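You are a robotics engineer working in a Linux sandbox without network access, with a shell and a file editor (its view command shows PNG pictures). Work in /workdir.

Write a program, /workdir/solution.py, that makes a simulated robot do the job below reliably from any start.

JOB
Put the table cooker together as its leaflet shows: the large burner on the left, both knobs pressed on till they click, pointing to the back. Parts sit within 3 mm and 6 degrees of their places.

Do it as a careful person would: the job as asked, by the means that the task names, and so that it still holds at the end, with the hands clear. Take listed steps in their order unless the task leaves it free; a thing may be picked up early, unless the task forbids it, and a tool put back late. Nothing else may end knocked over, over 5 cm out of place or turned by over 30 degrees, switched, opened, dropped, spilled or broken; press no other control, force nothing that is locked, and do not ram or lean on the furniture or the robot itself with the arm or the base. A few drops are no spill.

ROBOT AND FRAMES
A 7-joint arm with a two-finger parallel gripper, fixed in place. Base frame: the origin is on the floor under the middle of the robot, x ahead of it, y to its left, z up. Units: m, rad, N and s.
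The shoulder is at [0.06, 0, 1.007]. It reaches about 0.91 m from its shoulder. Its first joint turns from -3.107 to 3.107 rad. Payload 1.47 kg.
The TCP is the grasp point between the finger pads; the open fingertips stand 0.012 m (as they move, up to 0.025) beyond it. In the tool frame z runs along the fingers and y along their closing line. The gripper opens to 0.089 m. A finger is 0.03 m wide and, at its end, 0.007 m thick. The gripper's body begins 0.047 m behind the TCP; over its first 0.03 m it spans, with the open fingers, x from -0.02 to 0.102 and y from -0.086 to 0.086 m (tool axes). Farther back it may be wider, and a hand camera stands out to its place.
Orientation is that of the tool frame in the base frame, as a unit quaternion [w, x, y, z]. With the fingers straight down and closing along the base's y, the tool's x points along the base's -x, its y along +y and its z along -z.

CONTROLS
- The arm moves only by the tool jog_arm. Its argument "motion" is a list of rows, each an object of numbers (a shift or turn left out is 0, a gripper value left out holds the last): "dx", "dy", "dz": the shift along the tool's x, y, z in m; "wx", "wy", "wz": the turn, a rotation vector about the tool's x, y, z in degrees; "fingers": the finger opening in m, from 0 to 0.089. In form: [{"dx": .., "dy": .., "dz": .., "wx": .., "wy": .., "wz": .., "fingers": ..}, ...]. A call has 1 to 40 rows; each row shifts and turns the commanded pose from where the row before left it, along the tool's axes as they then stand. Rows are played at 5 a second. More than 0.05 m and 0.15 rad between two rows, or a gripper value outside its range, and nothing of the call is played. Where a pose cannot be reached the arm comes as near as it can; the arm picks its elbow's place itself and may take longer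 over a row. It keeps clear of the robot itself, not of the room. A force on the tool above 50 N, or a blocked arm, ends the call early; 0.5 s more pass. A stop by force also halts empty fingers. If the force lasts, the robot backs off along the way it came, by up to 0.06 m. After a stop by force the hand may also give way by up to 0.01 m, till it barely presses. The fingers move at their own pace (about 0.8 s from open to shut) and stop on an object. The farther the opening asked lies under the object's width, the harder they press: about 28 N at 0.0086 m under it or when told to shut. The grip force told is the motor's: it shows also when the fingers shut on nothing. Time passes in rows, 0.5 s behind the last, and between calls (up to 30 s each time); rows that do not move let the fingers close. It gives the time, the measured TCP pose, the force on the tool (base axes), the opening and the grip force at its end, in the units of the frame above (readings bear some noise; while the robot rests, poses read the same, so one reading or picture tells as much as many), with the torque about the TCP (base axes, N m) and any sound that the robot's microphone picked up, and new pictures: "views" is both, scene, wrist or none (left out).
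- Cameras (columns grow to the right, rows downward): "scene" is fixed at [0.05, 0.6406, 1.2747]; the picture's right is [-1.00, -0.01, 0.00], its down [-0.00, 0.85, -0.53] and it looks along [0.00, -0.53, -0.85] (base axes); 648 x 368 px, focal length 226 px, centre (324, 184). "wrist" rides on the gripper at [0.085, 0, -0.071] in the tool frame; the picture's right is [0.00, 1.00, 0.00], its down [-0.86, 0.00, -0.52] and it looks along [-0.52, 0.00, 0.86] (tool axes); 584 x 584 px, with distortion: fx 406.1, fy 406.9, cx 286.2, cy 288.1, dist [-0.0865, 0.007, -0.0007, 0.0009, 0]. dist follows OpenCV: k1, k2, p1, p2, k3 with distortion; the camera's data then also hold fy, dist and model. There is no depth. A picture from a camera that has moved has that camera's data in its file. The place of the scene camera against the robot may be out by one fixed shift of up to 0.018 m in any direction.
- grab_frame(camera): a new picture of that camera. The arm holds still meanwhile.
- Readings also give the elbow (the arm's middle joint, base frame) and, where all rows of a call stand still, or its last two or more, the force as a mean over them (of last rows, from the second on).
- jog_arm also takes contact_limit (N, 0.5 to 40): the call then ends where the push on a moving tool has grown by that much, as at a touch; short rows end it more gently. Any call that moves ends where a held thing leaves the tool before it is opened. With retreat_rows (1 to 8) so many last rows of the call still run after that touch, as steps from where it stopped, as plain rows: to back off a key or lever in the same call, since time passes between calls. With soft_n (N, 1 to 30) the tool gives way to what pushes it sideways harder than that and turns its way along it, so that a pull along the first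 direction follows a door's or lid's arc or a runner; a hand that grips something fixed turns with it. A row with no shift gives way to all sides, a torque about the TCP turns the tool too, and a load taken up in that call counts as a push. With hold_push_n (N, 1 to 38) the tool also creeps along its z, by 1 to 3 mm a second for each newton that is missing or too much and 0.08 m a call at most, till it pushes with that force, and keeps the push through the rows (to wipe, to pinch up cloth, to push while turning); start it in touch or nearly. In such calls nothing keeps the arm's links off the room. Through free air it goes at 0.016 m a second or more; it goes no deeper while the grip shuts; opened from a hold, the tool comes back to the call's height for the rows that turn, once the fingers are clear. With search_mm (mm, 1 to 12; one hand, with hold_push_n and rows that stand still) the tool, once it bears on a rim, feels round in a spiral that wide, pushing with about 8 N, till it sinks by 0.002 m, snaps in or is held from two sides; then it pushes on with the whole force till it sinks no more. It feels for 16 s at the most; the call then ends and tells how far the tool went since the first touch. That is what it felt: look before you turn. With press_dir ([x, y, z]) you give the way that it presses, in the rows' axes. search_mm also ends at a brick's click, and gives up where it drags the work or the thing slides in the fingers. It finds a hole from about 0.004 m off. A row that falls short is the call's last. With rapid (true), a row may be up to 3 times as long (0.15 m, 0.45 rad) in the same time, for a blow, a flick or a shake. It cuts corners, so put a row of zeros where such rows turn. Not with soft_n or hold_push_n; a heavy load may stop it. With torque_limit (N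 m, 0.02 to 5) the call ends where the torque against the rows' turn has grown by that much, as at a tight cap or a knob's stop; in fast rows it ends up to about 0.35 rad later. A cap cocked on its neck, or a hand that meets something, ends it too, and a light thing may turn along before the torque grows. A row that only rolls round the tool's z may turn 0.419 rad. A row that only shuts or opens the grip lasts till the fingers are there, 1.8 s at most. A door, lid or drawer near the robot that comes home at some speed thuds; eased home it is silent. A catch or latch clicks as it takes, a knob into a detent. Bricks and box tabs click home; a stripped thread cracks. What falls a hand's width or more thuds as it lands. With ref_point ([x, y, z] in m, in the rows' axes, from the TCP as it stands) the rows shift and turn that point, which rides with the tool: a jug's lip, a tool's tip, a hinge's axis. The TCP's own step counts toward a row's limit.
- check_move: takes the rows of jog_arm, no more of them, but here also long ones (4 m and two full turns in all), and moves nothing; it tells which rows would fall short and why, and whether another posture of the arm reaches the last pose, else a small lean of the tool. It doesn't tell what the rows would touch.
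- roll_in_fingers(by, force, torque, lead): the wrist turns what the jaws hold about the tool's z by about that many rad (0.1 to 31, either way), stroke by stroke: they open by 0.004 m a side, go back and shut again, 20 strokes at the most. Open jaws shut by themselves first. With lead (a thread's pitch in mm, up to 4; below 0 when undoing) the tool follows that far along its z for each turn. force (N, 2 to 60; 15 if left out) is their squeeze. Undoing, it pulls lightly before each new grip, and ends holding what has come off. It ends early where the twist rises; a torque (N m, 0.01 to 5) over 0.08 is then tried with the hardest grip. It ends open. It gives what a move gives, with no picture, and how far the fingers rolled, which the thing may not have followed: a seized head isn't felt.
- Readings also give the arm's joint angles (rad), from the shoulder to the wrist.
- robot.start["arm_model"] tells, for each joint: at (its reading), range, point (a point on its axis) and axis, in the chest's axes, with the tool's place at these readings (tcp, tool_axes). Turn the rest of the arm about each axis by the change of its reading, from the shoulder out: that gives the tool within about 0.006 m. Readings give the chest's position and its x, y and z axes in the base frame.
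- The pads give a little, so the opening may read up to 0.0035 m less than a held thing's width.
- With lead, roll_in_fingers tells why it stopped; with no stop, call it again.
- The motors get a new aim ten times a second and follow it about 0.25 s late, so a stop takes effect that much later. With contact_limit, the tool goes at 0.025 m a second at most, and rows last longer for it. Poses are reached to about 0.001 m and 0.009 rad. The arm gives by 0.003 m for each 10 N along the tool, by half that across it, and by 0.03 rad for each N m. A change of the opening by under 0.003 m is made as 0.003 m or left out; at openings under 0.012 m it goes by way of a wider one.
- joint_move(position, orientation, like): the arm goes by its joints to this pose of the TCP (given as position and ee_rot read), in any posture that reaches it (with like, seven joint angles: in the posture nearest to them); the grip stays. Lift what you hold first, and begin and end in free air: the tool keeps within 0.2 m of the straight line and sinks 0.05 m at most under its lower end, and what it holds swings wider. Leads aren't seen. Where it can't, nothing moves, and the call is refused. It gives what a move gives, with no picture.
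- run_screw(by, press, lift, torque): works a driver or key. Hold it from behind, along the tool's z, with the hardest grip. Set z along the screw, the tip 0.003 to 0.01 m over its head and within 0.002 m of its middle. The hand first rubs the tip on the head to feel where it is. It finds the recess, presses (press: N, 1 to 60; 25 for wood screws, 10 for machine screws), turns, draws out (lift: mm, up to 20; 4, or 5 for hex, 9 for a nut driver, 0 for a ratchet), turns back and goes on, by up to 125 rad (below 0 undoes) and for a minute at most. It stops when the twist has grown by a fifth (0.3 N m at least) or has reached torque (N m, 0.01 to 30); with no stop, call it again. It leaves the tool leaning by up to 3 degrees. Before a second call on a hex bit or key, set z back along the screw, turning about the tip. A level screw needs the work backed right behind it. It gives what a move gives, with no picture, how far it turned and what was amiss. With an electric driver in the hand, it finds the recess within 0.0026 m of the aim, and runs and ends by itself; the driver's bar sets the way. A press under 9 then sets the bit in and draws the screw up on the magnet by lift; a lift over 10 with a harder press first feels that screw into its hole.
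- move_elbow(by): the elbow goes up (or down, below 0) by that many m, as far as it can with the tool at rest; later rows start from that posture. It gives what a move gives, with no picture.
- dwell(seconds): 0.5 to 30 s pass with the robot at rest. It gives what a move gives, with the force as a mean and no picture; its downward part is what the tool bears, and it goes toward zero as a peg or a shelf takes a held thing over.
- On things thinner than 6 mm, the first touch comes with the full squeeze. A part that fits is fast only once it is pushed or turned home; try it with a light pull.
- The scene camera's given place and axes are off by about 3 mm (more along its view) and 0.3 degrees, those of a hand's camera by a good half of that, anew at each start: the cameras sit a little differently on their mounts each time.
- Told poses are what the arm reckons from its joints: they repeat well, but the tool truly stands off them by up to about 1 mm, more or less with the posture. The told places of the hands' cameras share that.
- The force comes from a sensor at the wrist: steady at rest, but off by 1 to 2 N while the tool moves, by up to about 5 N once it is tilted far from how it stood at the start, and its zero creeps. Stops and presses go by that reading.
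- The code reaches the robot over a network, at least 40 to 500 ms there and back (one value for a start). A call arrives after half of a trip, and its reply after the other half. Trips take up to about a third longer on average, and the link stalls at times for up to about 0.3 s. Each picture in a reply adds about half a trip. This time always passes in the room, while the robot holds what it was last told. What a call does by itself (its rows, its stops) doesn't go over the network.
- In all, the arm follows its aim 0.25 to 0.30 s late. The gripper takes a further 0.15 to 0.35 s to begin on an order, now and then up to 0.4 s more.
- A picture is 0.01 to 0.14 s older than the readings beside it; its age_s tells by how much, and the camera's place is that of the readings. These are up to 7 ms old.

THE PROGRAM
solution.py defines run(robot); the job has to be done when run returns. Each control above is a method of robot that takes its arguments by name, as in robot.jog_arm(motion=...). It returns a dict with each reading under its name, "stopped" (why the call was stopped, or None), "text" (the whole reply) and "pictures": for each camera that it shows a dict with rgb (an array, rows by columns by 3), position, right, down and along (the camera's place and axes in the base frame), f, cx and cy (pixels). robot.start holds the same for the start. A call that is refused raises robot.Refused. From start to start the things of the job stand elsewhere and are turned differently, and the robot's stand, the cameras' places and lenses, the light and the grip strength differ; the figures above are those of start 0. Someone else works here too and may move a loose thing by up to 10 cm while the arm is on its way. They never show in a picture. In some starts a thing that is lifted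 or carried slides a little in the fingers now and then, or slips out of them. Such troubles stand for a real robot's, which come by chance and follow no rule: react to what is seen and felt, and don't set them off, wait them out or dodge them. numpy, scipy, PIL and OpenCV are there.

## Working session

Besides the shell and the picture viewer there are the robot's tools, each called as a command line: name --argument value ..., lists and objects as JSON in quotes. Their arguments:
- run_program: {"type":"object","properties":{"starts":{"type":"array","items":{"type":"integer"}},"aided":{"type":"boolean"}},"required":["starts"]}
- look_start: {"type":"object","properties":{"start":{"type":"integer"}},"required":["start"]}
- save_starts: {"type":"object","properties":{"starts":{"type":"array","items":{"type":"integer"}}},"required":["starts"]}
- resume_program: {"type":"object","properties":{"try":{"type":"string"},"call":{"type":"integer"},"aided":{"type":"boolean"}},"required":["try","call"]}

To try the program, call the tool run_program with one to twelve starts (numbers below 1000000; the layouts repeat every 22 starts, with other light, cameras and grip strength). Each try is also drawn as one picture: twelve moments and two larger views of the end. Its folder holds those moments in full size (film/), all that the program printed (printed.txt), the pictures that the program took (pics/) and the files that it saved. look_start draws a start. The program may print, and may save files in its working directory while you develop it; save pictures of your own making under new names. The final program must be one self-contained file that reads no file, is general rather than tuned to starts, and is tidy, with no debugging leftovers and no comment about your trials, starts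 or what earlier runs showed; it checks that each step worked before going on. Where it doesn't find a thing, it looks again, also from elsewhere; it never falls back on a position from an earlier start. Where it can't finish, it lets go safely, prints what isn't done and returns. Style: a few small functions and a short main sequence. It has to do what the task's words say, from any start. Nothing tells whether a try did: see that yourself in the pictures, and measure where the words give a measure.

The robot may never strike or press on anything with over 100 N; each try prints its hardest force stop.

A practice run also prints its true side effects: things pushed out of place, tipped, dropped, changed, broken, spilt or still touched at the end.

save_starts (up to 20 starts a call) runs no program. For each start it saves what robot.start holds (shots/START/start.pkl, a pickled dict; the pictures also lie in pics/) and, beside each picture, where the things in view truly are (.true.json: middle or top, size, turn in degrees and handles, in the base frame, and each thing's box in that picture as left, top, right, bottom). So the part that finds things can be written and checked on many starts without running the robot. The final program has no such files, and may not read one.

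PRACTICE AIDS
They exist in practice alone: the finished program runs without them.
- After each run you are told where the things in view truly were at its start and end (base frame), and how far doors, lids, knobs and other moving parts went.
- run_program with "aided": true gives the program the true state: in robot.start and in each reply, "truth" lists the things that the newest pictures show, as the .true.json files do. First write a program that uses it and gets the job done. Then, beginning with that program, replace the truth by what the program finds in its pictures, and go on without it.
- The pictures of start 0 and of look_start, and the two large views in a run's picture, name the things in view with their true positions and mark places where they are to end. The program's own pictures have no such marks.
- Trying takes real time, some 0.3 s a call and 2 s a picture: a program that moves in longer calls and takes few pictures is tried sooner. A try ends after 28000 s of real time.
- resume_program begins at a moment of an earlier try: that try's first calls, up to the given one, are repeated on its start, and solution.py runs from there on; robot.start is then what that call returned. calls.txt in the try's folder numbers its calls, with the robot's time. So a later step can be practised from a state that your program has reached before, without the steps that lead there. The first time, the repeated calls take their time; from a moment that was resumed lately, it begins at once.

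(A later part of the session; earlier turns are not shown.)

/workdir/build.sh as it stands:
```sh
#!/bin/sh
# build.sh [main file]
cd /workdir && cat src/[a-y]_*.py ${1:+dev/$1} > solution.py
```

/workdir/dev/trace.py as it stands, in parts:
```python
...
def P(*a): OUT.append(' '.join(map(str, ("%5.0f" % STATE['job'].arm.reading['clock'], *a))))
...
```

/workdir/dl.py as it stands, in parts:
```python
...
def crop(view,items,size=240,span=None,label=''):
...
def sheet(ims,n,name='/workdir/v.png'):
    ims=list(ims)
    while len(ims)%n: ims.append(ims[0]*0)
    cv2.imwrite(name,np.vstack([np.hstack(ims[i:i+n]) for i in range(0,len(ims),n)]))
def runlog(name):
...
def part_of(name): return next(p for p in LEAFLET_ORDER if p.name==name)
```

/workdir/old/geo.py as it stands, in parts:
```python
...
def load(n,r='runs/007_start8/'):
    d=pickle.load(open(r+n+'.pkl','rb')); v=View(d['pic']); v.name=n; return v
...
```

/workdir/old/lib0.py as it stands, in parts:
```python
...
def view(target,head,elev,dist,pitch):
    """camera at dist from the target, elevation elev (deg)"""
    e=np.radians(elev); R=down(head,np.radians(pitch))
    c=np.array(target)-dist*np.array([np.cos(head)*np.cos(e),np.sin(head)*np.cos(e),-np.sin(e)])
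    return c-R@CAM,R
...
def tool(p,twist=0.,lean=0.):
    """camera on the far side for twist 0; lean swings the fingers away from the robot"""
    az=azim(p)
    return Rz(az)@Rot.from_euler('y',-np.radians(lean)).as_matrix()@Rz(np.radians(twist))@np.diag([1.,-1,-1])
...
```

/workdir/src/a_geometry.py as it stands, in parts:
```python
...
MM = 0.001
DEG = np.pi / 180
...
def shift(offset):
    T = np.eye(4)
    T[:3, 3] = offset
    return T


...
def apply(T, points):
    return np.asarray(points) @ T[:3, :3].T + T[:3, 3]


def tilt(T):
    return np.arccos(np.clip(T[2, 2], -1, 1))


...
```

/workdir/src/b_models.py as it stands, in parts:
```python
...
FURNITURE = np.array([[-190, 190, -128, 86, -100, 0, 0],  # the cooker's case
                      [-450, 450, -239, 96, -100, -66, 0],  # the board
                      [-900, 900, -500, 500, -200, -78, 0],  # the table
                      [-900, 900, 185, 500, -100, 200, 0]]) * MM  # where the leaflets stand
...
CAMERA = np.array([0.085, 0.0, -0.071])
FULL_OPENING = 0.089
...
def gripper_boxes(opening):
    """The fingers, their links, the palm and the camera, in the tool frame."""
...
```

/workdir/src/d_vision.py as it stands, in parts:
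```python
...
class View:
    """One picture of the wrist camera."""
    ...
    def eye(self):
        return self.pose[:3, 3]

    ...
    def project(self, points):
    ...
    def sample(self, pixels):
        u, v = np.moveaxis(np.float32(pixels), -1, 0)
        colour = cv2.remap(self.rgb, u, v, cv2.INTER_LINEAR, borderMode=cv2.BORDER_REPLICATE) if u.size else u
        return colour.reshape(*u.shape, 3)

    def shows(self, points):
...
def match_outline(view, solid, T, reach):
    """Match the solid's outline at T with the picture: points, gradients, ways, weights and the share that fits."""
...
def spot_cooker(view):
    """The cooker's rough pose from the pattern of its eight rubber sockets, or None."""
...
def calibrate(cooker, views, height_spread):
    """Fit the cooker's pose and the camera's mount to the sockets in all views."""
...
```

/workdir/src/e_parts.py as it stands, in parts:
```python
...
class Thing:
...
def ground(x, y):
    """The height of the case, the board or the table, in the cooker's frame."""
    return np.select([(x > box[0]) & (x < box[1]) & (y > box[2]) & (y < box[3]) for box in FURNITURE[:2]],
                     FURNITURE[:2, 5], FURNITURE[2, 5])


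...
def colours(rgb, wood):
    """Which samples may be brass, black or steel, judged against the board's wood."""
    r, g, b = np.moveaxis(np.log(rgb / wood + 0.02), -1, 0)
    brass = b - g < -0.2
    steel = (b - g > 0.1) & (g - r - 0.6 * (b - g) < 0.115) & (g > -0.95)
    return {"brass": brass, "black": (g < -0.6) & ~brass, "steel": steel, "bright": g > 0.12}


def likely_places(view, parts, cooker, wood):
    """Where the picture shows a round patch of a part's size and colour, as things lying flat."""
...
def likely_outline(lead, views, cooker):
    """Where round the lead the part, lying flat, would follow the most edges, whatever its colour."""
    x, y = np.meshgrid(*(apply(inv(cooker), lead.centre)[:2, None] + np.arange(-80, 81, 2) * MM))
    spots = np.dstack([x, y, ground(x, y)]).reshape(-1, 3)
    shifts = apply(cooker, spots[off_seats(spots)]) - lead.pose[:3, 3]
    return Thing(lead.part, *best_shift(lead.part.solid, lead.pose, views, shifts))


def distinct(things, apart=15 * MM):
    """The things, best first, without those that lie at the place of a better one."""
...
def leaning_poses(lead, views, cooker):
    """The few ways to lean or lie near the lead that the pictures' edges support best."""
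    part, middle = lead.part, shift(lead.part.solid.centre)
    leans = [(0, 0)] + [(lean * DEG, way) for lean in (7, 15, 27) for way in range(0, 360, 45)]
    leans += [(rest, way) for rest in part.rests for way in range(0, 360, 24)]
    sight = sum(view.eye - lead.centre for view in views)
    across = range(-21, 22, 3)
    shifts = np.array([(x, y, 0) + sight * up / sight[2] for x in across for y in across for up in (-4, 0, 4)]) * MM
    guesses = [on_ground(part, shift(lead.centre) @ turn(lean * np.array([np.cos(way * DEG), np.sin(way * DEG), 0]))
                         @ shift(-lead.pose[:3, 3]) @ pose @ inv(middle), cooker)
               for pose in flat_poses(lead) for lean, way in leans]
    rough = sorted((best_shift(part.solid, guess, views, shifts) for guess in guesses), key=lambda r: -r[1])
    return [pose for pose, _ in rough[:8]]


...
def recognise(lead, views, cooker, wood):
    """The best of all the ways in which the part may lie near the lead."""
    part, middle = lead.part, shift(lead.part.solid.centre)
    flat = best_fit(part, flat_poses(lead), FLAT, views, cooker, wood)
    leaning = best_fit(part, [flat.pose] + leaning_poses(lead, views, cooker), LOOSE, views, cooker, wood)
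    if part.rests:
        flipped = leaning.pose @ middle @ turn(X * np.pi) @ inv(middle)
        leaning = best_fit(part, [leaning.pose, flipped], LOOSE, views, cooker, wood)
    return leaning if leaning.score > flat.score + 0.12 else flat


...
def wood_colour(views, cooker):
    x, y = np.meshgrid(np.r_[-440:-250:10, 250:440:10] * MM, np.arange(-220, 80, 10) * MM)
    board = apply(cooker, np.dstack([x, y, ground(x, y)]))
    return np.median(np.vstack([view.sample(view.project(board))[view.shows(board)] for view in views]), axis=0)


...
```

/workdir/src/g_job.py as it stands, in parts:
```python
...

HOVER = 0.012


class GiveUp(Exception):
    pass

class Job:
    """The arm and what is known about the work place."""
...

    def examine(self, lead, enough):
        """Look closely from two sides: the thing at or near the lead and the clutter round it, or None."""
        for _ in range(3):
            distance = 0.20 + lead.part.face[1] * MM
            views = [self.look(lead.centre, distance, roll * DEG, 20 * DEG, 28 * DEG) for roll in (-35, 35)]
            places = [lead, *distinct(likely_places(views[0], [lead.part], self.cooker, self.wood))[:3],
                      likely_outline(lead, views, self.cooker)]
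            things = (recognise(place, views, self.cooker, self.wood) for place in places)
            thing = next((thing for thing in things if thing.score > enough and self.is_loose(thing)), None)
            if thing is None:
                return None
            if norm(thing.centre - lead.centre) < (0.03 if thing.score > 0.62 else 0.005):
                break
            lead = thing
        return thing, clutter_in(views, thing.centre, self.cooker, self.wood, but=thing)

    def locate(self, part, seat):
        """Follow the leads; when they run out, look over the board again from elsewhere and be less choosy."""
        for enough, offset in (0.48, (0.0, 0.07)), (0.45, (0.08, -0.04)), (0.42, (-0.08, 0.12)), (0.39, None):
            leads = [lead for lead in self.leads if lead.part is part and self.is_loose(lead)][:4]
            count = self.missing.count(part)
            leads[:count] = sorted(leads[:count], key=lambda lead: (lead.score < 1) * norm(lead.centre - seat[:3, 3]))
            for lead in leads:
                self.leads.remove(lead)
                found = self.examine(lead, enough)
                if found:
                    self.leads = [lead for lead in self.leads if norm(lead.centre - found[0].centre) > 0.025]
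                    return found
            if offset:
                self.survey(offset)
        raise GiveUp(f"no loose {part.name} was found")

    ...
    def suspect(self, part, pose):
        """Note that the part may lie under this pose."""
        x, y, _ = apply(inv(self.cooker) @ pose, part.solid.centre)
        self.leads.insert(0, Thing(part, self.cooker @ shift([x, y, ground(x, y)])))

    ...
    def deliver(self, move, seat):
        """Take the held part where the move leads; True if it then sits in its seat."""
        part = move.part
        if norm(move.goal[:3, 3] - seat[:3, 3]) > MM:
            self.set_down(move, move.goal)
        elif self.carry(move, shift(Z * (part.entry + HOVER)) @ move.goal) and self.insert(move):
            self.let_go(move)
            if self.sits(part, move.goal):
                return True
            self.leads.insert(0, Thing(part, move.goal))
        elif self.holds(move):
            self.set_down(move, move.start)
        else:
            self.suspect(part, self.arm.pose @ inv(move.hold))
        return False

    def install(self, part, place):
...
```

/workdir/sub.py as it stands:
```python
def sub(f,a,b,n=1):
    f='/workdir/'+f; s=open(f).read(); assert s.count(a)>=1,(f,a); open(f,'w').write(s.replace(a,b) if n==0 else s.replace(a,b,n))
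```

View /workdir/v.png

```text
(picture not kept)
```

```bash
cd /workdir && cat dl.py t13.py; cat runs/016_start309/pics/130_wrist.json; cat dev/trace.py
```

```text
# dev helpers
import glob,pickle,time,cv2,numpy as np
for f in sorted(glob.glob('/workdir/src/[a-y]_*.py')): exec(compile(open(f).read(),f,'exec'),globals())
def logs():
    for f in sorted(glob.glob('/workdir/runs/00[89]_*/log.pkl')):
        L=pickle.load(open(f,'rb')); L['start']=int(f.split('start')[1].split('/')[0])
        for l in L['log']: l['view']=View(l['pic'],L['mount'],l['tool'],l['opening'])
        C=L['cooker'].copy(); C[2,3]=.818
        L['cooker'],L['mount'],L['share']=calibrate(C,[l['view'] for l in L['log'] if l['tag']=='cal'][-5:],.005)
        for l in L['log']: l['view'].pose=l['view'].told@L['mount']
        L['survey']=[l['view'] for l in L['log'] if l['tag']=='survey']
        c=[l for l in L['log'] if isinstance(l['tag'],dict)]
        L['close']=[(a['tag'],[a['view'],b['view']]) for a,b in zip(c[::2],c[1::2])]
        yield L
def crop(view,items,size=240,span=None,label=''):
    solid,T=items[0]
    c=view.project(apply(T,solid.centre)); 
    half=span or max(1.25*np.abs(view.project(apply(T,solid.skin))-c).max(),12)
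    k=size/2/half
    M=np.array([[k,0,size/2-k*c[0]],[0,k,size/2-k*c[1]]])
    im=cv2.warpAffine(view.rgb.clip(0,255).astype(np.uint8)[...,::-1].copy(),M,(size,size),flags=cv2.INTER_CUBIC)
    for solid,T in items:
        o=solid.outline(apply(inv(T),view.eye));p=o[:,:3];s=o[:,6]>.5; P=apply(T,p); ok=view.shows(P)
        for q,sil in zip(view.project(P[ok]),s[ok]):
            u=(M@[*q,1]); cv2.circle(im,(int(u[0]*8),int(u[1]*8)),7,(0,0,255) if sil else (255,200,0),-1,cv2.LINE_AA,3)
    cv2.putText(im,label,(3,13),0,.42,(0,0,0),3);cv2.putText(im,label,(3,13),0,.42,(0,255,255),1)
    return im
def sheet(ims,n,name='/workdir/v.png'):
    ims=list(ims)
    while len(ims)%n: ims.append(ims[0]*0)
    cv2.imwrite(name,np.vstack([np.hstack(ims[i:i+n]) for i in range(0,len(ims),n)]))
def runlog(name):
    L=pickle.load(open(sorted(glob.glob(f'/workdir/runs/{name}*/log.pkl'),key=len)[0],'rb'))
    L['views']={}
    for l in L['log']:
        if l['kind']=='pic':
            if 'jpg' in l['pic']: l['pic']['rgb']=cv2.imdecode(l['pic']['jpg'],1)
            v=View(l['pic'],l['mount'],l['tool'],l['opening']); v.opening=l['opening']; v.q=l['q']; v.truth=l.get('truth')
            if L['cooker'] is not None: v.screens.append((L['cooker'],FURNITURE[:1]))
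            L['views'][l['n']]=v
    L['fits']=[l for l in L['log'] if l['kind']=='fit']
    return L
def solid_of(name): return next((p.solid for p in LEAFLET_ORDER if p.name==name),SOCKET_SHAPES)
def part_of(name): return next(p for p in LEAFLET_ORDER if p.name==name)
# offline recognise test on logged close views with truth
from dl import *
import sys,multiprocessing as mp
TOP={'cap': 11.5, 'ish': 13, 'ort': 58, 'zel': 8, 'nob': 26.4, 'ase': 41, 'ing': 10}
def cases(run,only_tilted):
    L=runlog(run); seen=set()
    pics=[l for l in L['log'] if l['kind']=='pic' and 'examine' in l['stack']]
    for a,b in zip(pics[::2],pics[1::2]):
        vs=[L['views'][a['n']],L['views'][b['n']]]
        for t in b['truth']:
            if t['name'][-3:] not in TOP: continue
            c=np.array(t['centre']); 
            if c[2]>.81 or norm(vs[0].project(c)-vs[1].project(c))>60 or norm(vs[0].project(c)-[286,240])>90: continue
            if only_tilted and not t['tilt']: continue
            key=(t['name'],tuple(t['centre']))
            if key in seen: continue
            seen.add(key); yield L,vs,t,a['n']
def work(run):
    out=[]; rng=np.random.default_rng(1)
    for L,vs,t,n in cases(run,sys.argv[2]=='t'):
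        part=part_of(t['name']); C=L['cooker']; x,y,_=apply(inv(C),np.array(t['centre']))+rng.uniform(-.012,.012,3)
        t0=time.process_time(); th=recognise(Thing(part,C@shift([x,y,ground(x,y)])),vs,C,L['wood'])
        err=(apply(th.pose,[0,0,TOP[t['name'][-3:]]/2*MM])-t['centre'])/MM
        bad=norm(err)>2.5 or abs(tilt(th.pose)/DEG-t['tilt'])>3.5 or th.score<.5
        out.append((bad,f"{'BAD' if bad else '   '} {run[4:]} {n} {t['name']} tilt {tilt(th.pose)/DEG:.0f}/{t['tilt']} err {err.round(1)} score {th.score:.2f} {time.process_time()-t0:.1f}s"))
    return out
if __name__=='__main__':
    runs=sorted(f.split('/')[-2] for f in glob.glob(f'/workdir/runs/{sys.argv[1]}*/log.pkl'))
    r=[o for out in mp.Pool(2).map(work,runs,1) for o in out]
    for bad,l in r:
        if bad or len(sys.argv)>3: print(l)
    print(len(r),'cases',sum(b for b,_ in r),'bad')
{"position": [0.6142, 0.1322, 1.0072], "right": [0.6424, -0.7409, 0.1965], "down": [-0.7638, -0.5976, 0.2436], "along": [-0.0631, -0.3065, -0.9497], "f": 406.1, "cx": 286.2, "cy": 288.1, "fy": 406.9, "dist": [-0.0865, 0.007, -0.0007, 0.0009, 0], "model": "radial", "age_s": 0.05}

# ======== dev tracing
import pickle, time, functools
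LOG = []; STATE = {}
np.set_printoptions(suppress=True, linewidth=200, precision=2)
def six(T): return (untwist(T) / [MM, MM, MM, DEG, DEG, DEG]).round(1)
def where(T):
    C = STATE['job'].cooker
    return "%s T%.0f" % ((apply(inv(C), T[:3, 3]) / MM).round(1), tilt(T) / DEG)
OUT = []
def P(*a): OUT.append(' '.join(map(str, ("%5.0f" % STATE['job'].arm.reading['clock'], *a))))
def wrap(owner, name, after):
    f = owner[name] if isinstance(owner, dict) else getattr(owner, name)
    @functools.wraps(f)
    def g(*a, **k):
        STATE.setdefault('stack', []).append(name)
        try: r = f(*a, **k)
        finally: STATE['stack'].pop()
        after(r, *a, **k); return r
    if isinstance(owner, dict): owner[name] = g
    else: setattr(owner, name, g)
G = globals()
def _jog(r, arm, rows, **o):
    STATE['calls'] = STATE.get('calls', 0) + (len(rows) + 39) // 40
    t = arm.reading['text']
    extra = [l for l in t.split('\n') if any(w in l.lower() for w in ('short', 'sound', 'heard', 'click', 'thud'))]
    if (arm.reading['stopped'] and 'contact_limit' not in o and 'hold_push_n' not in o) or extra:
        P('   JOG#%d' % STATE['calls'], STATE['stack'][-2:], 'stopped:', arm.reading['stopped'], 'F', np.round(arm.reading['wrist_force'], 1), 'gap %.1f' % (arm.opening / MM), [e[:160] for e in extra])
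wrap(Arm, 'jog', _jog)
def _unfold(r, arm, goal): STATE['calls'] = STATE.get('calls', 0) + 1
wrap(Arm, 'unfold', _unfold)
def _pic(v, arm):
    v.n = STATE['calls']; v.raw = arm.reading['pictures']['wrist']; v.opening = arm.opening; v.truth = arm.reading.get('truth')
    LOG.append(dict(kind='pic', n=v.n, pic={**{k: x for k, x in v.raw.items() if k != 'rgb'}, 'jpg': cv2.imencode('.jpg', np.asarray(v.raw['rgb']), [cv2.IMWRITE_JPEG_QUALITY, 96, cv2.IMWRITE_JPEG_SAMPLING_FACTOR, cv2.IMWRITE_JPEG_SAMPLING_FACTOR_444])[1]}, mount=arm.mount, tool=v.tool, opening=arm.opening, stack=list(STATE['stack']), q=arm.reading['joint angles'], truth=v.truth))
wrap(Arm, 'picture', _pic)
def verr(name, pose, view):
    tr = [t for t in (view.truth or []) if t['name'] == name]
    if not tr: return ''
    part = next(p for p in LEAFLET_ORDER if p.name == name)
    top = {'cap': 11.5, 'ish': 13, 'ort': 58, 'zel': 8, 'nob': 26.4, 'ase': 41, 'ing': 10}[name[-3:]]
    c = apply(pose, [0, 0, top / 2 * MM]); t = min(tr, key=lambda t: norm(c - t['centre']))
    return '| err %s tilt %.0f/%s' % (((c - t['centre']) / MM).round(1), tilt(pose) / DEG, t.get('tilt'))
def _hand(r, move, view):
    e = view.tool @ inv(move.hold); pads = view.tool @ shift(fingertip(move.width) * Z)
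    P('   in_hand pic', view.n, 'd', six(inv(pads) @ r[0] @ inv(e) @ pads), 'share %.2f' % r[1], verr(move.part.name, r[0], view))
    LOG.append(dict(kind='fit', n=[view.n], name=move.part.name, guess=e, pose=r[0], share=r[1], stack=['hand'], width=move.width, hold=move.hold))
wrap(G, 'in_hand', _hand)
def _fit(r, solid, guess, views, spread, *a, **k):
    st = STATE['stack']
    if 'best_fit' not in st and 'in_hand' not in st:
        name = next((p.name for p in LEAFLET_ORDER if p.solid is solid), 'sockets')
        P('   fit', st[-1], name, 'pic', views[0].n, 'd', six(inv(guess) @ r[0]), 'share %.2f' % r[1], verr(name, r[0], views[0]))
        LOG.append(dict(kind='fit', n=[v.n for v in views], name=name, guess=guess, pose=r[0], share=r[1], stack=list(st)))
wrap(G, 'fit', _fit)
wrap(G, 'best_fit', lambda *a, **k: None)
def _rec(r, lead, views, *a):
    P('  recognise', r.part.name, where(r.pose), 'score %.2f' % r.score, 'pics', [v.n for v in views], verr(r.part.name, r.pose, views[-1]))
    LOG.append(dict(kind='fit', n=[v.n for v in views], name=r.part.name, guess=lead.pose, pose=r.pose, share=r.score, stack=['recognise']))
wrap(G, 'recognise', _rec)
wrap(G, 'calibrate', lambda r, *a: P('calibrate', r[0][:3, 3].round(4).tolist(), six(r[1]), round(r[2], 2)))
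def _plan(m, thing, goals, scene, *a):
    if m is None: return P('  plan: none')
    f = lambda T: "lean %.0f roll %.0f spare %.0f" % (180 - tilt(T) / DEG, posture(T)[5] / DEG, spare_reach(T) / MM)
    P('  plan: pitch %.0f w %.0f | pick' % (180 - tilt(m.hold) / DEG, m.width / MM), f(m.start @ m.hold), 'crowd %.1f' % crowding(m.start @ m.hold, m.width, scene), '| put', where(m.goal), f(m.goal @ m.hold))
wrap(G, 'plan', _plan)
wrap(Arm, 'grip', lambda r, arm, o: P('   grip#%d' % STATE['calls'], 'gap %.1f' % (arm.opening / MM), 'N', arm.reading['gripper_force'], 'F', np.round(arm.reading['wrist_force'], 1)) if o == 0 else None)
wrap(Arm, 'approach', lambda r, arm, goal, *a: P('   approach#%d' % STATE['calls'], STATE['stack'][-1], 'miss', ((arm.pose[:3, 3] - goal[:3, 3]) / MM).round(1), six(inv(goal) @ arm.pose)[3:], 'stopped' if arm.reading['stopped'] else ''))
wrap(Job, 'drag', lambda r, job, thing, scene: P('  DRAG', thing.part.name, where(thing.pose), '->', where(job.leads[0].pose)))
wrap(Arm, 'press', lambda r, arm, force, way=None, **o: P('   press#%d' % STATE['calls'], force, o, where(arm.pose), 'F', np.round(arm.reading['wrist_force'], 1), arm.clicked, arm.reading['text'][:250].replace('\n', ' / ') if o else ''))
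def _sweep(r, arm, goals, **o):
    m = norm(arm.pose[:3, 3] - goals[-1][:3, 3])
    if m > .004: P('   SWEEP missed by %.0f' % (m / MM), STATE['stack'][-2:], np.round(arm.reading['joint angles'], 2), arm.reading['text'][:200])
wrap(Arm, 'sweep', _sweep)
for n in ('pick', 'carry', 'insert', 'sits', 'examine', 'click_on'): wrap(Job, n, lambda r, *a, n=n: P('  FAIL %s ->' % n, r, '#%d' % STATE['calls']) if not r else None)
for n in ('line_up', 'feel_top', 'let_go', 'look', 'set_down'): wrap(Job, n, lambda *a, **k: None)
wrap(Job, 'survey', lambda r, job, *a: P('survey', len(job.leads), 'leads #%d' % STATE['calls']))
def _inst(r, job, part, place):
    P('DONE', part.name, '#%d' % STATE['calls'], 'q3 %.2f' % job.arm.reading['joint angles'][2])
    pickle.dump({k: v for k, v in dict(cooker=job.cooker, wood=job.wood, mount=job.arm.mount, leads=[(l.part.name, l.pose, l.score) for l in job.leads], seated=[(l.part.name, l.pose) for l in job.seated], calls=STATE['calls']).items()}, open('state%d.pkl' % len(job.seated), 'wb'))
wrap(Job, 'install', _inst)
_init = Job.__init__
def init(self, robot):
    _init(self, robot); STATE['job'] = self
Job.__init__ = init
_run = run
def run(robot):
    try: _run(robot)
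    finally:
        job = STATE['job']
        pickle.dump(dict(log=LOG, cooker=job.cooker, wood=job.wood), open('log.pkl', 'wb'))
        open('trace.txt', 'w').write('\n'.join(OUT) + '\n')
        print('END seated', len(job.seated), 'fails', ' '.join([l.split()[2] for l in OUT if 'FAIL' in l][:8]), 'drags', sum('DRAG' in l for l in OUT), 'searches', sum('search_mm' in l for l in OUT))
```

```bash
cd /workdir && export OMP_NUM_THREADS=1 OPENBLAS_NUM_THREADS=1 && cat >> dl.py <<'E'
import json
def picrun(run):
    """views from the pics folder of a plain run"""
    fs=sorted(glob.glob(f'/workdir/runs/{run}/pics/*_wrist.png'))
    M=np.eye(4); M[:3,:3]=Rotation.from_matrix(np.array([[0,1,0],[-.857,0,-.515],[-.515,0,.857]]).T).as_matrix(); M[:3,3]=CAMERA
    V={}
    for f in fs:
        p=json.load(open(f[:-3]+'json')); p['rgb']=cv2.imread(f)[...,::-1]
        v=View(p,np.eye(4),np.eye(4),FULL_OPENING); v.tool=v.told@inv(M); v.screens=[(v.tool,gripper_boxes(FULL_OPENING)[:6])]
        V[int(f.split('/')[-1][:3])]=v
    vs=list(V.values())
    C=spot_cooker(vs[1]); C,_,_=calibrate(C,vs[2:7],20); C[2,3]=.818; C,mount,_=calibrate(C,vs[2:7],.01)
    for v in vs: v.pose=v.told@mount; v.screens.append((C,FURNITURE[:1]))
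    return V,C,wood_colour(vs[7:11],C)
def aimed_at(vs):
    A=np.zeros((3,3));b=np.zeros(3)
    for v in vs:
        d=v.tool[:3,:3]@[-np.sin(28*DEG),0,np.cos(28*DEG)]; P=np.eye(3)-np.outer(d,d); A+=P; b+=P@apply(v.tool,CAMERA)
    return np.linalg.solve(A,b)
E
cat > t28.py <<'E'
from dl import *
import multiprocessing as mp
part=part_of('small burner base')
def work(a):
    run,pairs=a
    V,C,wood=picrun(run); ims=[]
    for a,b in pairs:
        vs=[V[a],V[b]]; x,y,_=apply(inv(C),aimed_at(vs)); lead=Thing(part,C@shift([x,y,ground(x,y)]))
        places=[lead,*distinct(likely_places(vs[0],[part],C,wood))[:3],likely_outline(lead,vs,C)]
        ths=[recognise(p,vs,C,wood) for p in places]
        print(run,a,[(round(t.score,2),round(tilt(t.pose)/DEG),round(norm(t.centre-lead.centre)/MM)) for t in ths],flush=True)
        t=max(ths,key=lambda t:t.score)
        ims+=[crop(v,[(part.solid,t.pose)],300,label=f'{a} {t.score:.2f} T{tilt(t.pose)/DEG:.0f}') for v in vs]
    return ims
r=mp.Pool(2).map(work,[('016_start309',[(130,132),(163,165),(168,170),(191,193),(204,206),(240,242),(245,247),(269,271)]),('016_start319',[(116,118),(143,145),(166,169),(210,212)])])
sheet(r[0]+r[1],6)
E
time python t28.py
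```

```text
016_start319 116 [(np.float64(0.55), 127, 5), (np.float64(0.55), 127, 5), (np.float64(0.55), 127, 5)]
016_start309 130 [(np.float64(0.2), 121, 28), (np.float64(0.24), 0, 166), (np.float64(0.23), 0, 44), (np.float64(0.27), 125, 162), (np.float64(0.23), 0, 43)]
016_start319 143 [(np.float64(0.58), 124, 5), (np.float64(0.58), 124, 5), (np.float64(0.58), 124, 5)]
016_start319 166 [(np.float64(0.45), 55, 2), (np.float64(0.45), 55, 2), (np.float64(0.44), 54, 2)]
016_start309 163 [(np.float64(0.28), 0, 4), (np.float64(0.29), 0, 4), (np.float64(0.25), 128, 90), (np.float64(0.03), 0, 83), (np.float64(0.29), 0, 4)]
016_start319 210 [(np.float64(0.46), 54, 2), (np.float64(0.47), 55, 2), (np.float64(0.46), 54, 2)]
016_start309 168 [(np.float64(0.06), 0, 2), (np.float64(0.24), 0, 137), (np.float64(0.25), 148, 89), (np.float64(0.42), 124, 133), (np.float64(0.37), 123, 132)]
016_start309 191 [(np.float64(0.36), 113, 7), (np.float64(0.28), 0, 6), (np.float64(0.03), 0, 87), (np.float64(0.11), 0, 97), (np.float64(0.28), 0, 6)]
016_start309 204 [(np.float64(0.31), 0, 1), (np.float64(0.29), 0, 1), (np.float64(0.13), 0, 93), (np.float64(0.03), 0, 85), (np.float64(0.31), 0, 1)]
016_start309 240 [(np.float64(0.02), 0, 3), (np.float64(0.66), 125, 52), (np.float64(0.67), 125, 52)]
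016_start309 245 [(np.float64(0.66), 125, 1), (np.float64(0.67), 124, 1), (np.float64(0.66), 125, 1)]
016_start309 269 [(np.float64(0.6), 54, 2), (np.float64(0.6), 54, 2), (np.float64(0.6), 54, 2)]
real	0m31.036s
user	0m42.157s
sys	0m1.447s
```

View /workdir/v.png

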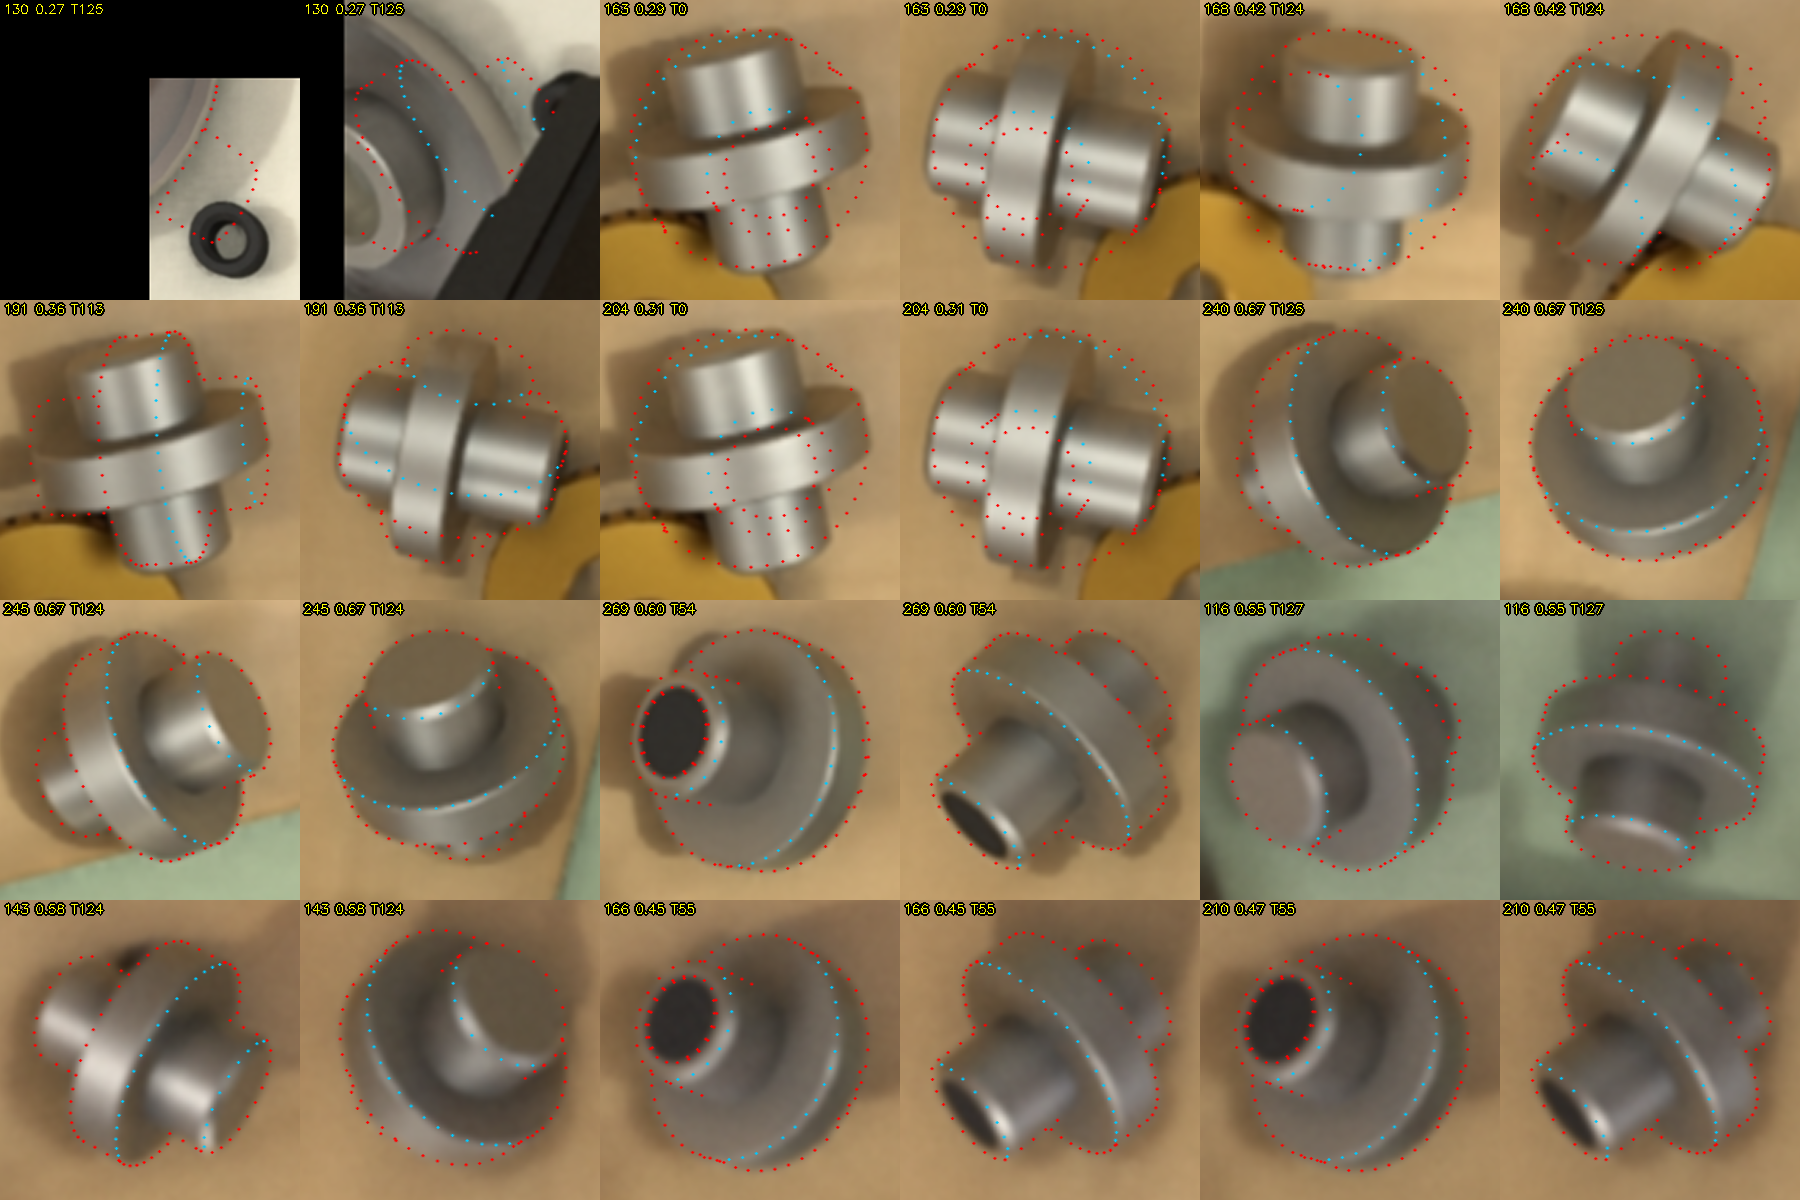

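```bash
cd /workdir && export OMP_NUM_THREADS=1 OPENBLAS_NUM_THREADS=1 && cat stats.py; ls -d runs/01[1-5]* | wc -l; ls runs/01[1-5]*/log.pkl | wc -l; python - <<'E'
from sub import sub
sub('src/e_parts.py','''    leans += [(rest, way) for rest in part.rests for way in range(0, 360, 24)]
''','''    if part.rests:
        leans += [(lean, way) for lean in np.linspace(*part.rests, 3) for way in range(0, 360, 24)]
''')
E
python t28.py; grep -h "recognise.*base" runs/01[2-5]*/trace.txt | awk '{print}' | python -c "
import sys,re,numpy as np
good=[];bad=[]
for l in sys.stdin:
    m=re.search(r'score (\S+).*err \[(.*)\] tilt (\d+)/(\S+)',l)
    if not m: continue
    e=np.linalg.norm(np.array(m[2].split(),float)); s=float(m[1]); t=float(m[3])
    if e<2.5 and abs(t-float(m[4]))<6:
        if t>40: good.append(s)
    else: bad.append(s)
print(np.sort(good)); print(np.sort(bad)[::-1][:40], len(bad))
"
```

```text
import glob,re,sys,numpy as np,collections
D=collections.defaultdict(list)
for f in sorted(f for a in sys.argv[1:] for f in glob.glob(f'/workdir/runs/{a}*/trace.txt')):
    name='';last=None
    for l in open(f):
        m=re.search(r'recognise (.*?) \[.*T(\d+) score ([\d.]+)',l)
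        if m: last=(m.group(1),float(m.group(3)))
        if 'plan:' in l and last: D['recognise',last[0]].append(last[1]); last=None
        m=re.search(r'fit (pick|sits|line_up) (.*) pic.*share ([\d.]+)',l)
        if m:
            if m.group(1)=='pick': name=m.group(2)
            D[m.group(1),name].append(float(m.group(3)))
        m=re.search(r'in_hand pic.*share ([\d.]+)',l)
        if m: D['hand',name].append(float(m.group(1)))
for k in sorted(D):
    v=np.sort(D[k]); print('%-10s %-18s n=%d med %.2f low'%(*k,len(v),np.median(v)),v[:4])
45
23
016_start319 116 [(np.float64(0.55), 127, 5), (np.float64(0.55), 127, 5), (np.float64(0.55), 127, 5)]
016_start309 130 [(np.float64(0.24), 92, 27), (np.float64(0.24), 0, 166), (np.float64(0.57), 91, 43), (np.float64(0.27), 125, 162), (np.float64(0.57), 91, 43)]
016_start319 143 [(np.float64(0.58), 124, 5), (np.float64(0.58), 124, 5), (np.float64(0.58), 124, 5)]
016_start319 166 [(np.float64(0.45), 55, 2), (np.float64(0.45), 55, 2), (np.float64(0.44), 54, 2)]
016_start309 163 [(np.float64(0.6), 91, 4), (np.float64(0.61), 91, 4), (np.float64(0.25), 128, 90), (np.float64(0.03), 0, 83), (np.float64(0.61), 91, 4)]
016_start319 210 [(np.float64(0.46), 54, 2), (np.float64(0.47), 55, 2), (np.float64(0.46), 54, 2)]
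016_start309 168 [(np.float64(0.06), 0, 2), (np.float64(0.24), 0, 137), (np.float64(0.25), 148, 89), (np.float64(0.66), 91, 131), (np.float64(0.66), 91, 131)]
016_start309 191 [(np.float64(0.59), 91, 6), (np.float64(0.59), 91, 6), (np.float64(0.03), 0, 87), (np.float64(0.11), 0, 97), (np.float64(0.58), 91, 6)]
016_start309 204 [(np.float64(0.62), 91, 1), (np.float64(0.61), 91, 1), (np.float64(0.13), 0, 93), (np.float64(0.03), 0, 85), (np.float64(0.62), 91, 1)]
016_start309 240 [(np.float64(0.02), 0, 3), (np.float64(0.66), 125, 52), (np.float64(0.67), 125, 52)]
016_start309 245 [(np.float64(0.66), 125, 1), (np.float64(0.67), 124, 1), (np.float64(0.66), 125, 1)]
016_start309 269 [(np.float64(0.6), 54, 2), (np.float64(0.6), 54, 2), (np.float64(0.6), 54, 2)]
[0.35 0.44 0.44 0.45 0.45 0.45 0.45 0.45 0.46 0.47 0.47 0.48 0.48 0.5
 0.54 0.54 0.54 0.54 0.56 0.57 0.58 0.58 0.58 0.59 0.6  0.6  0.6  0.61
 0.61 0.61 0.62 0.63 0.63 0.63 0.64 0.64 0.64 0.65 0.65 0.65 0.66 0.66
 0.67 0.67 0.67 0.67 0.67 0.68 0.68 0.68 0.69 0.7  0.72 0.72 0.72 0.75]
[0.77 0.76 0.5  0.48 0.47 0.47 0.47 0.47 0.43 0.43 0.41 0.41 0.4  0.4
 0.39 0.39 0.39 0.38 0.38 0.38 0.38 0.38 0.38 0.38 0.37 0.37 0.37 0.36
 0.35 0.35 0.35 0.35 0.33 0.33 0.32 0.32 0.32 0.32 0.32 0.31] 215
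```

```bash
cd /workdir && export OMP_NUM_THREADS=1 OPENBLAS_NUM_THREADS=1 && cat > t29.py <<'E'
from dl import *
import multiprocessing as mp, re
def work(run):
    L=runlog(run); C=L['cooker']; wood=L['wood']; out=[]
    cal=[L['views'][l['n']] for l in L['log'] if l['kind']=='pic'][1:6]
    sl=[]
    for v in cal:
        dx,dy=(cv2.Sobel(v.rgb,-1,*o,scale=1/8) for o in ((1,0),(0,1))); g=np.sqrt((dx**2+dy**2).sum(-1)); sl.append((np.percentile(g,99),np.percentile(g,25)))
    sl=np.mean(sl,0)
    for f in L['fits']:
        if f['stack']==['recognise'] and 'base' in f['name'] and f['share']>.3:
            vs=[L['views'][n] for n in f['n']]; part=part_of(f['name'])
            tr=[t for t in (vs[-1].truth or []) if t['name']==f['name']]
            ok=bool(tr) and norm(apply(f['pose'],[0,0,.0205])-tr[0]['centre'])<.0025 and abs(tilt(f['pose'])/DEG-tr[0]['tilt'])<6
            if ok and tilt(f['pose'])<.7: continue
            sh=[match_outline(v,part.solid,f['pose'],2)[4] for v in vs]
            inside = apply(f['pose'], part.solid.skin - 2.5 * MM * part.solid.outward)
            hits = np.mean([colours(view.sample(view.project(inside)), wood)[part.colour] & view.shows(inside) for view in vs],axis=1).max()
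            if f['share']<.52 and ok or not ok and f['share']>.385: out.append(f"{run} wood {wood.mean():.0f} slope {sl.round(1)} {f['n'][0]} {f['name'][:5]} {'OK ' if ok else 'BAD'} T{tilt(f['pose'])/DEG:.0f}/{tr[0]['tilt'] if tr else None} score {f['share']:.2f} shares {np.round(sh,2)} hits {hits:.2f} at {(apply(inv(C),f['pose'][:3,3])/MM).round()}")
    return out or [f"{run} wood {wood.mean():.0f} slope {sl.round(1)}"]
runs=sorted(f.split('/')[-2] for f in glob.glob('/workdir/runs/01[1-5]*/log.pkl'))
for o in mp.Pool(2).map(work,runs,1): print('\n'.join(o))
E
time python t29.py
```

```text
013_start8 wood 183 slope [79.3  1.4] 129 large BAD T1/0 score 0.77 shares [0.5 0.5] hits 1.00 at [-127.  -17.   -0.]
013_start8 wood 183 slope [79.3  1.4] 133 large BAD T1/0 score 0.76 shares [0.49 0.49] hits 1.00 at [-126.  -16.   -0.]
014_start222 wood 156 slope [67.4  1.2]
014_start225 wood 148 slope [52.5  0.7]
014_start226 wood 161 slope [63.6  1.4]
014_start227 wood 134 slope [54.4  1. ]
014_start228 wood 155 slope [69.1  0.9]
014_start229 wood 163 slope [71.7  0.8]
014_start231 wood 158 slope [57.9  0.9]
014_start233 wood 153 slope [53.1  1.3]
014_start234 wood 161 slope [59.   0.9]
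014_start236 wood 145 slope [63.4  0.9]
014_start237 wood 158 slope [65.3  1.4]
014_start239 wood 147 slope [56.7  0.8]
015_start242 wood 156 slope [70.1  0.8] 199 small BAD T121/90 score 0.43 shares [0.46 0.39] hits 0.54 at [312. -64. -35.]
015_start242 wood 156 slope [70.1  0.8] 223 small BAD T147/90 score 0.39 shares [0.44 0.32] hits 0.62 at [337. -69. -26.]
015_start242 wood 156 slope [70.1  0.8] 223 small BAD T149/90 score 0.40 shares [0.44 0.33] hits 0.63 at [337. -69. -26.]
015_start242 wood 156 slope [70.1  0.8] 247 small BAD T55/90 score 0.39 shares [0.34 0.37] hits 0.68 at [343. -72. -56.]
015_start242 wood 156 slope [70.1  0.8] 247 small BAD T150/90 score 0.39 shares [0.4  0.33] hits 0.64 at [336. -69. -26.]
015_start243 wood 143 slope [65.8  0.7]
015_start245 wood 145 slope [58.   0.9] 207 large BAD T42/138 score 0.48 shares [0.49 0.5 ] hits 0.95 at [-234. -130.  -57.]
015_start246 wood 156 slope [61.3  1.3] 168 small BAD T110/0 score 0.41 shares [0.44 0.38] hits 0.60 at [ 110. -181.  -38.]
015_start248 wood 146 slope [59.   1.5] 197 large OK  T141/138 score 0.48 shares [0.48 0.5 ] hits 0.87 at [-327.  -51.  -28.]
015_start248 wood 146 slope [59.   1.5] 201 large OK  T141/138 score 0.50 shares [0.5 0.5] hits 0.90 at [-327.  -52.  -28.]
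015_start252 wood 155 slope [59.5  1.3] 257 small BAD T114/53 score 0.41 shares [0.17 0.32] hits 0.89 at [108.  -6.  29.]
015_start252 wood 155 slope [59.5  1.3] 257 small BAD T107/53 score 0.40 shares [0.48 0.33] hits 0.60 at [ 107. -178.  -39.]
015_start252 wood 155 slope [59.5  1.3] 265 small OK  T51/53 score 0.44 shares [0.87 0.  ] hits 0.91 at [ 380. -109.  -57.]
015_start254 wood 151 slope [55.8  1. ]
015_start257 wood 172 slope [63.9  0.9]
015_start260 wood 184 slope [70.3  0.9]
015_start262 wood 159 slope [55.8  0.9] 172 small OK  T127/125 score 0.35 shares [0.69 0.  ] hits 0.99 at [ 247. -153.  -33.]
real	0m11.281s
user	0m14.046s
sys	0m6.200s
```

```bash
cd /workdir && export OMP_NUM_THREADS=1 OPENBLAS_NUM_THREADS=1 && python - <<'E'
from sub import sub
f='src/g_job.py'
sub(f,'def examine(self, lead, enough):','def examine(self, lead, enough, rolls):')
sub(f,'for roll in (-35, 35)]','for roll in rolls]')
sub(f,'''        for enough, offset in (0.48, (0.0, 0.07)), (0.45, (0.08, -0.04)), (0.42, (-0.08, 0.12)), (0.39, None):
''','''        for enough, rolls, offset in SEARCHES:
''')
sub(f,'found = self.examine(lead, enough)','found = self.examine(lead, enough, rolls)')
sub(f,'''HOVER = 0.012
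''','''HOVER = 0.012
# The rounds of a search: the score that is enough, the wrist's rolls for close looks, the next survey's offset.
SEARCHES = [(0.48, (-35, 35), (0.0, 0.07)), (0.45, (0, 70), (0.08, -0.04)), (0.42, (-70, 0), (-0.08, 0.12)),
            (0.39, (-35, 35), (0.0, 0.0)), (0.36, (-55, 55), None)]
''')
sub(f,'''        else:
            self.suspect(part, self.arm.pose @ inv(move.hold))
''','''        else:
            print(f"The {part.name} slipped out of the fingers; looking for it.")
            self.suspect(part, self.arm.pose @ inv(move.hold))
''')
E
cat dev/trace.py > dev/giveup.py; cat >> dev/giveup.py <<'E'
# every search begins with another round's rolls; give up while holding the last knob
_loc = Job.locate
_R = [(0, 70), (-70, 0), (-55, 55)]
def locate(self, part, seat):
    STATE['k'] = STATE.get('k', int(self.cooker[0, 3] * 1000)) + 1
    SEARCHES[0] = (0.48, _R[STATE['k'] % 3], (0.0, 0.07))
    P('rolls', SEARCHES[0][1])
    return _loc(self, part, seat)
Job.locate = locate
_ins = Job.insert
def insert(self, move):
    if len(self.seated) == 13 and int(self.cooker[0, 3] * 1000) % 2: raise GiveUp('of a test')
    return _ins(self, move)
Job.insert = insert
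E
./build.sh giveup.py; time python t13.py 014 a | tail
```

```text
BAD start228 194 small flame ring tilt 4/0 err [0.  0.7 1. ] score 0.64 0.6s
BAD start229 143 small flame ring tilt 5/0 err [0.5 0.3 2.1] score 0.68 0.6s
BAD start233 137 small flame ring tilt 4/0 err [-1.3 -0.   1.2] score 0.62 0.6s
180 cases 3 bad
real	3m17.746s
user	6m14.837s
sys	0m5.029s
```

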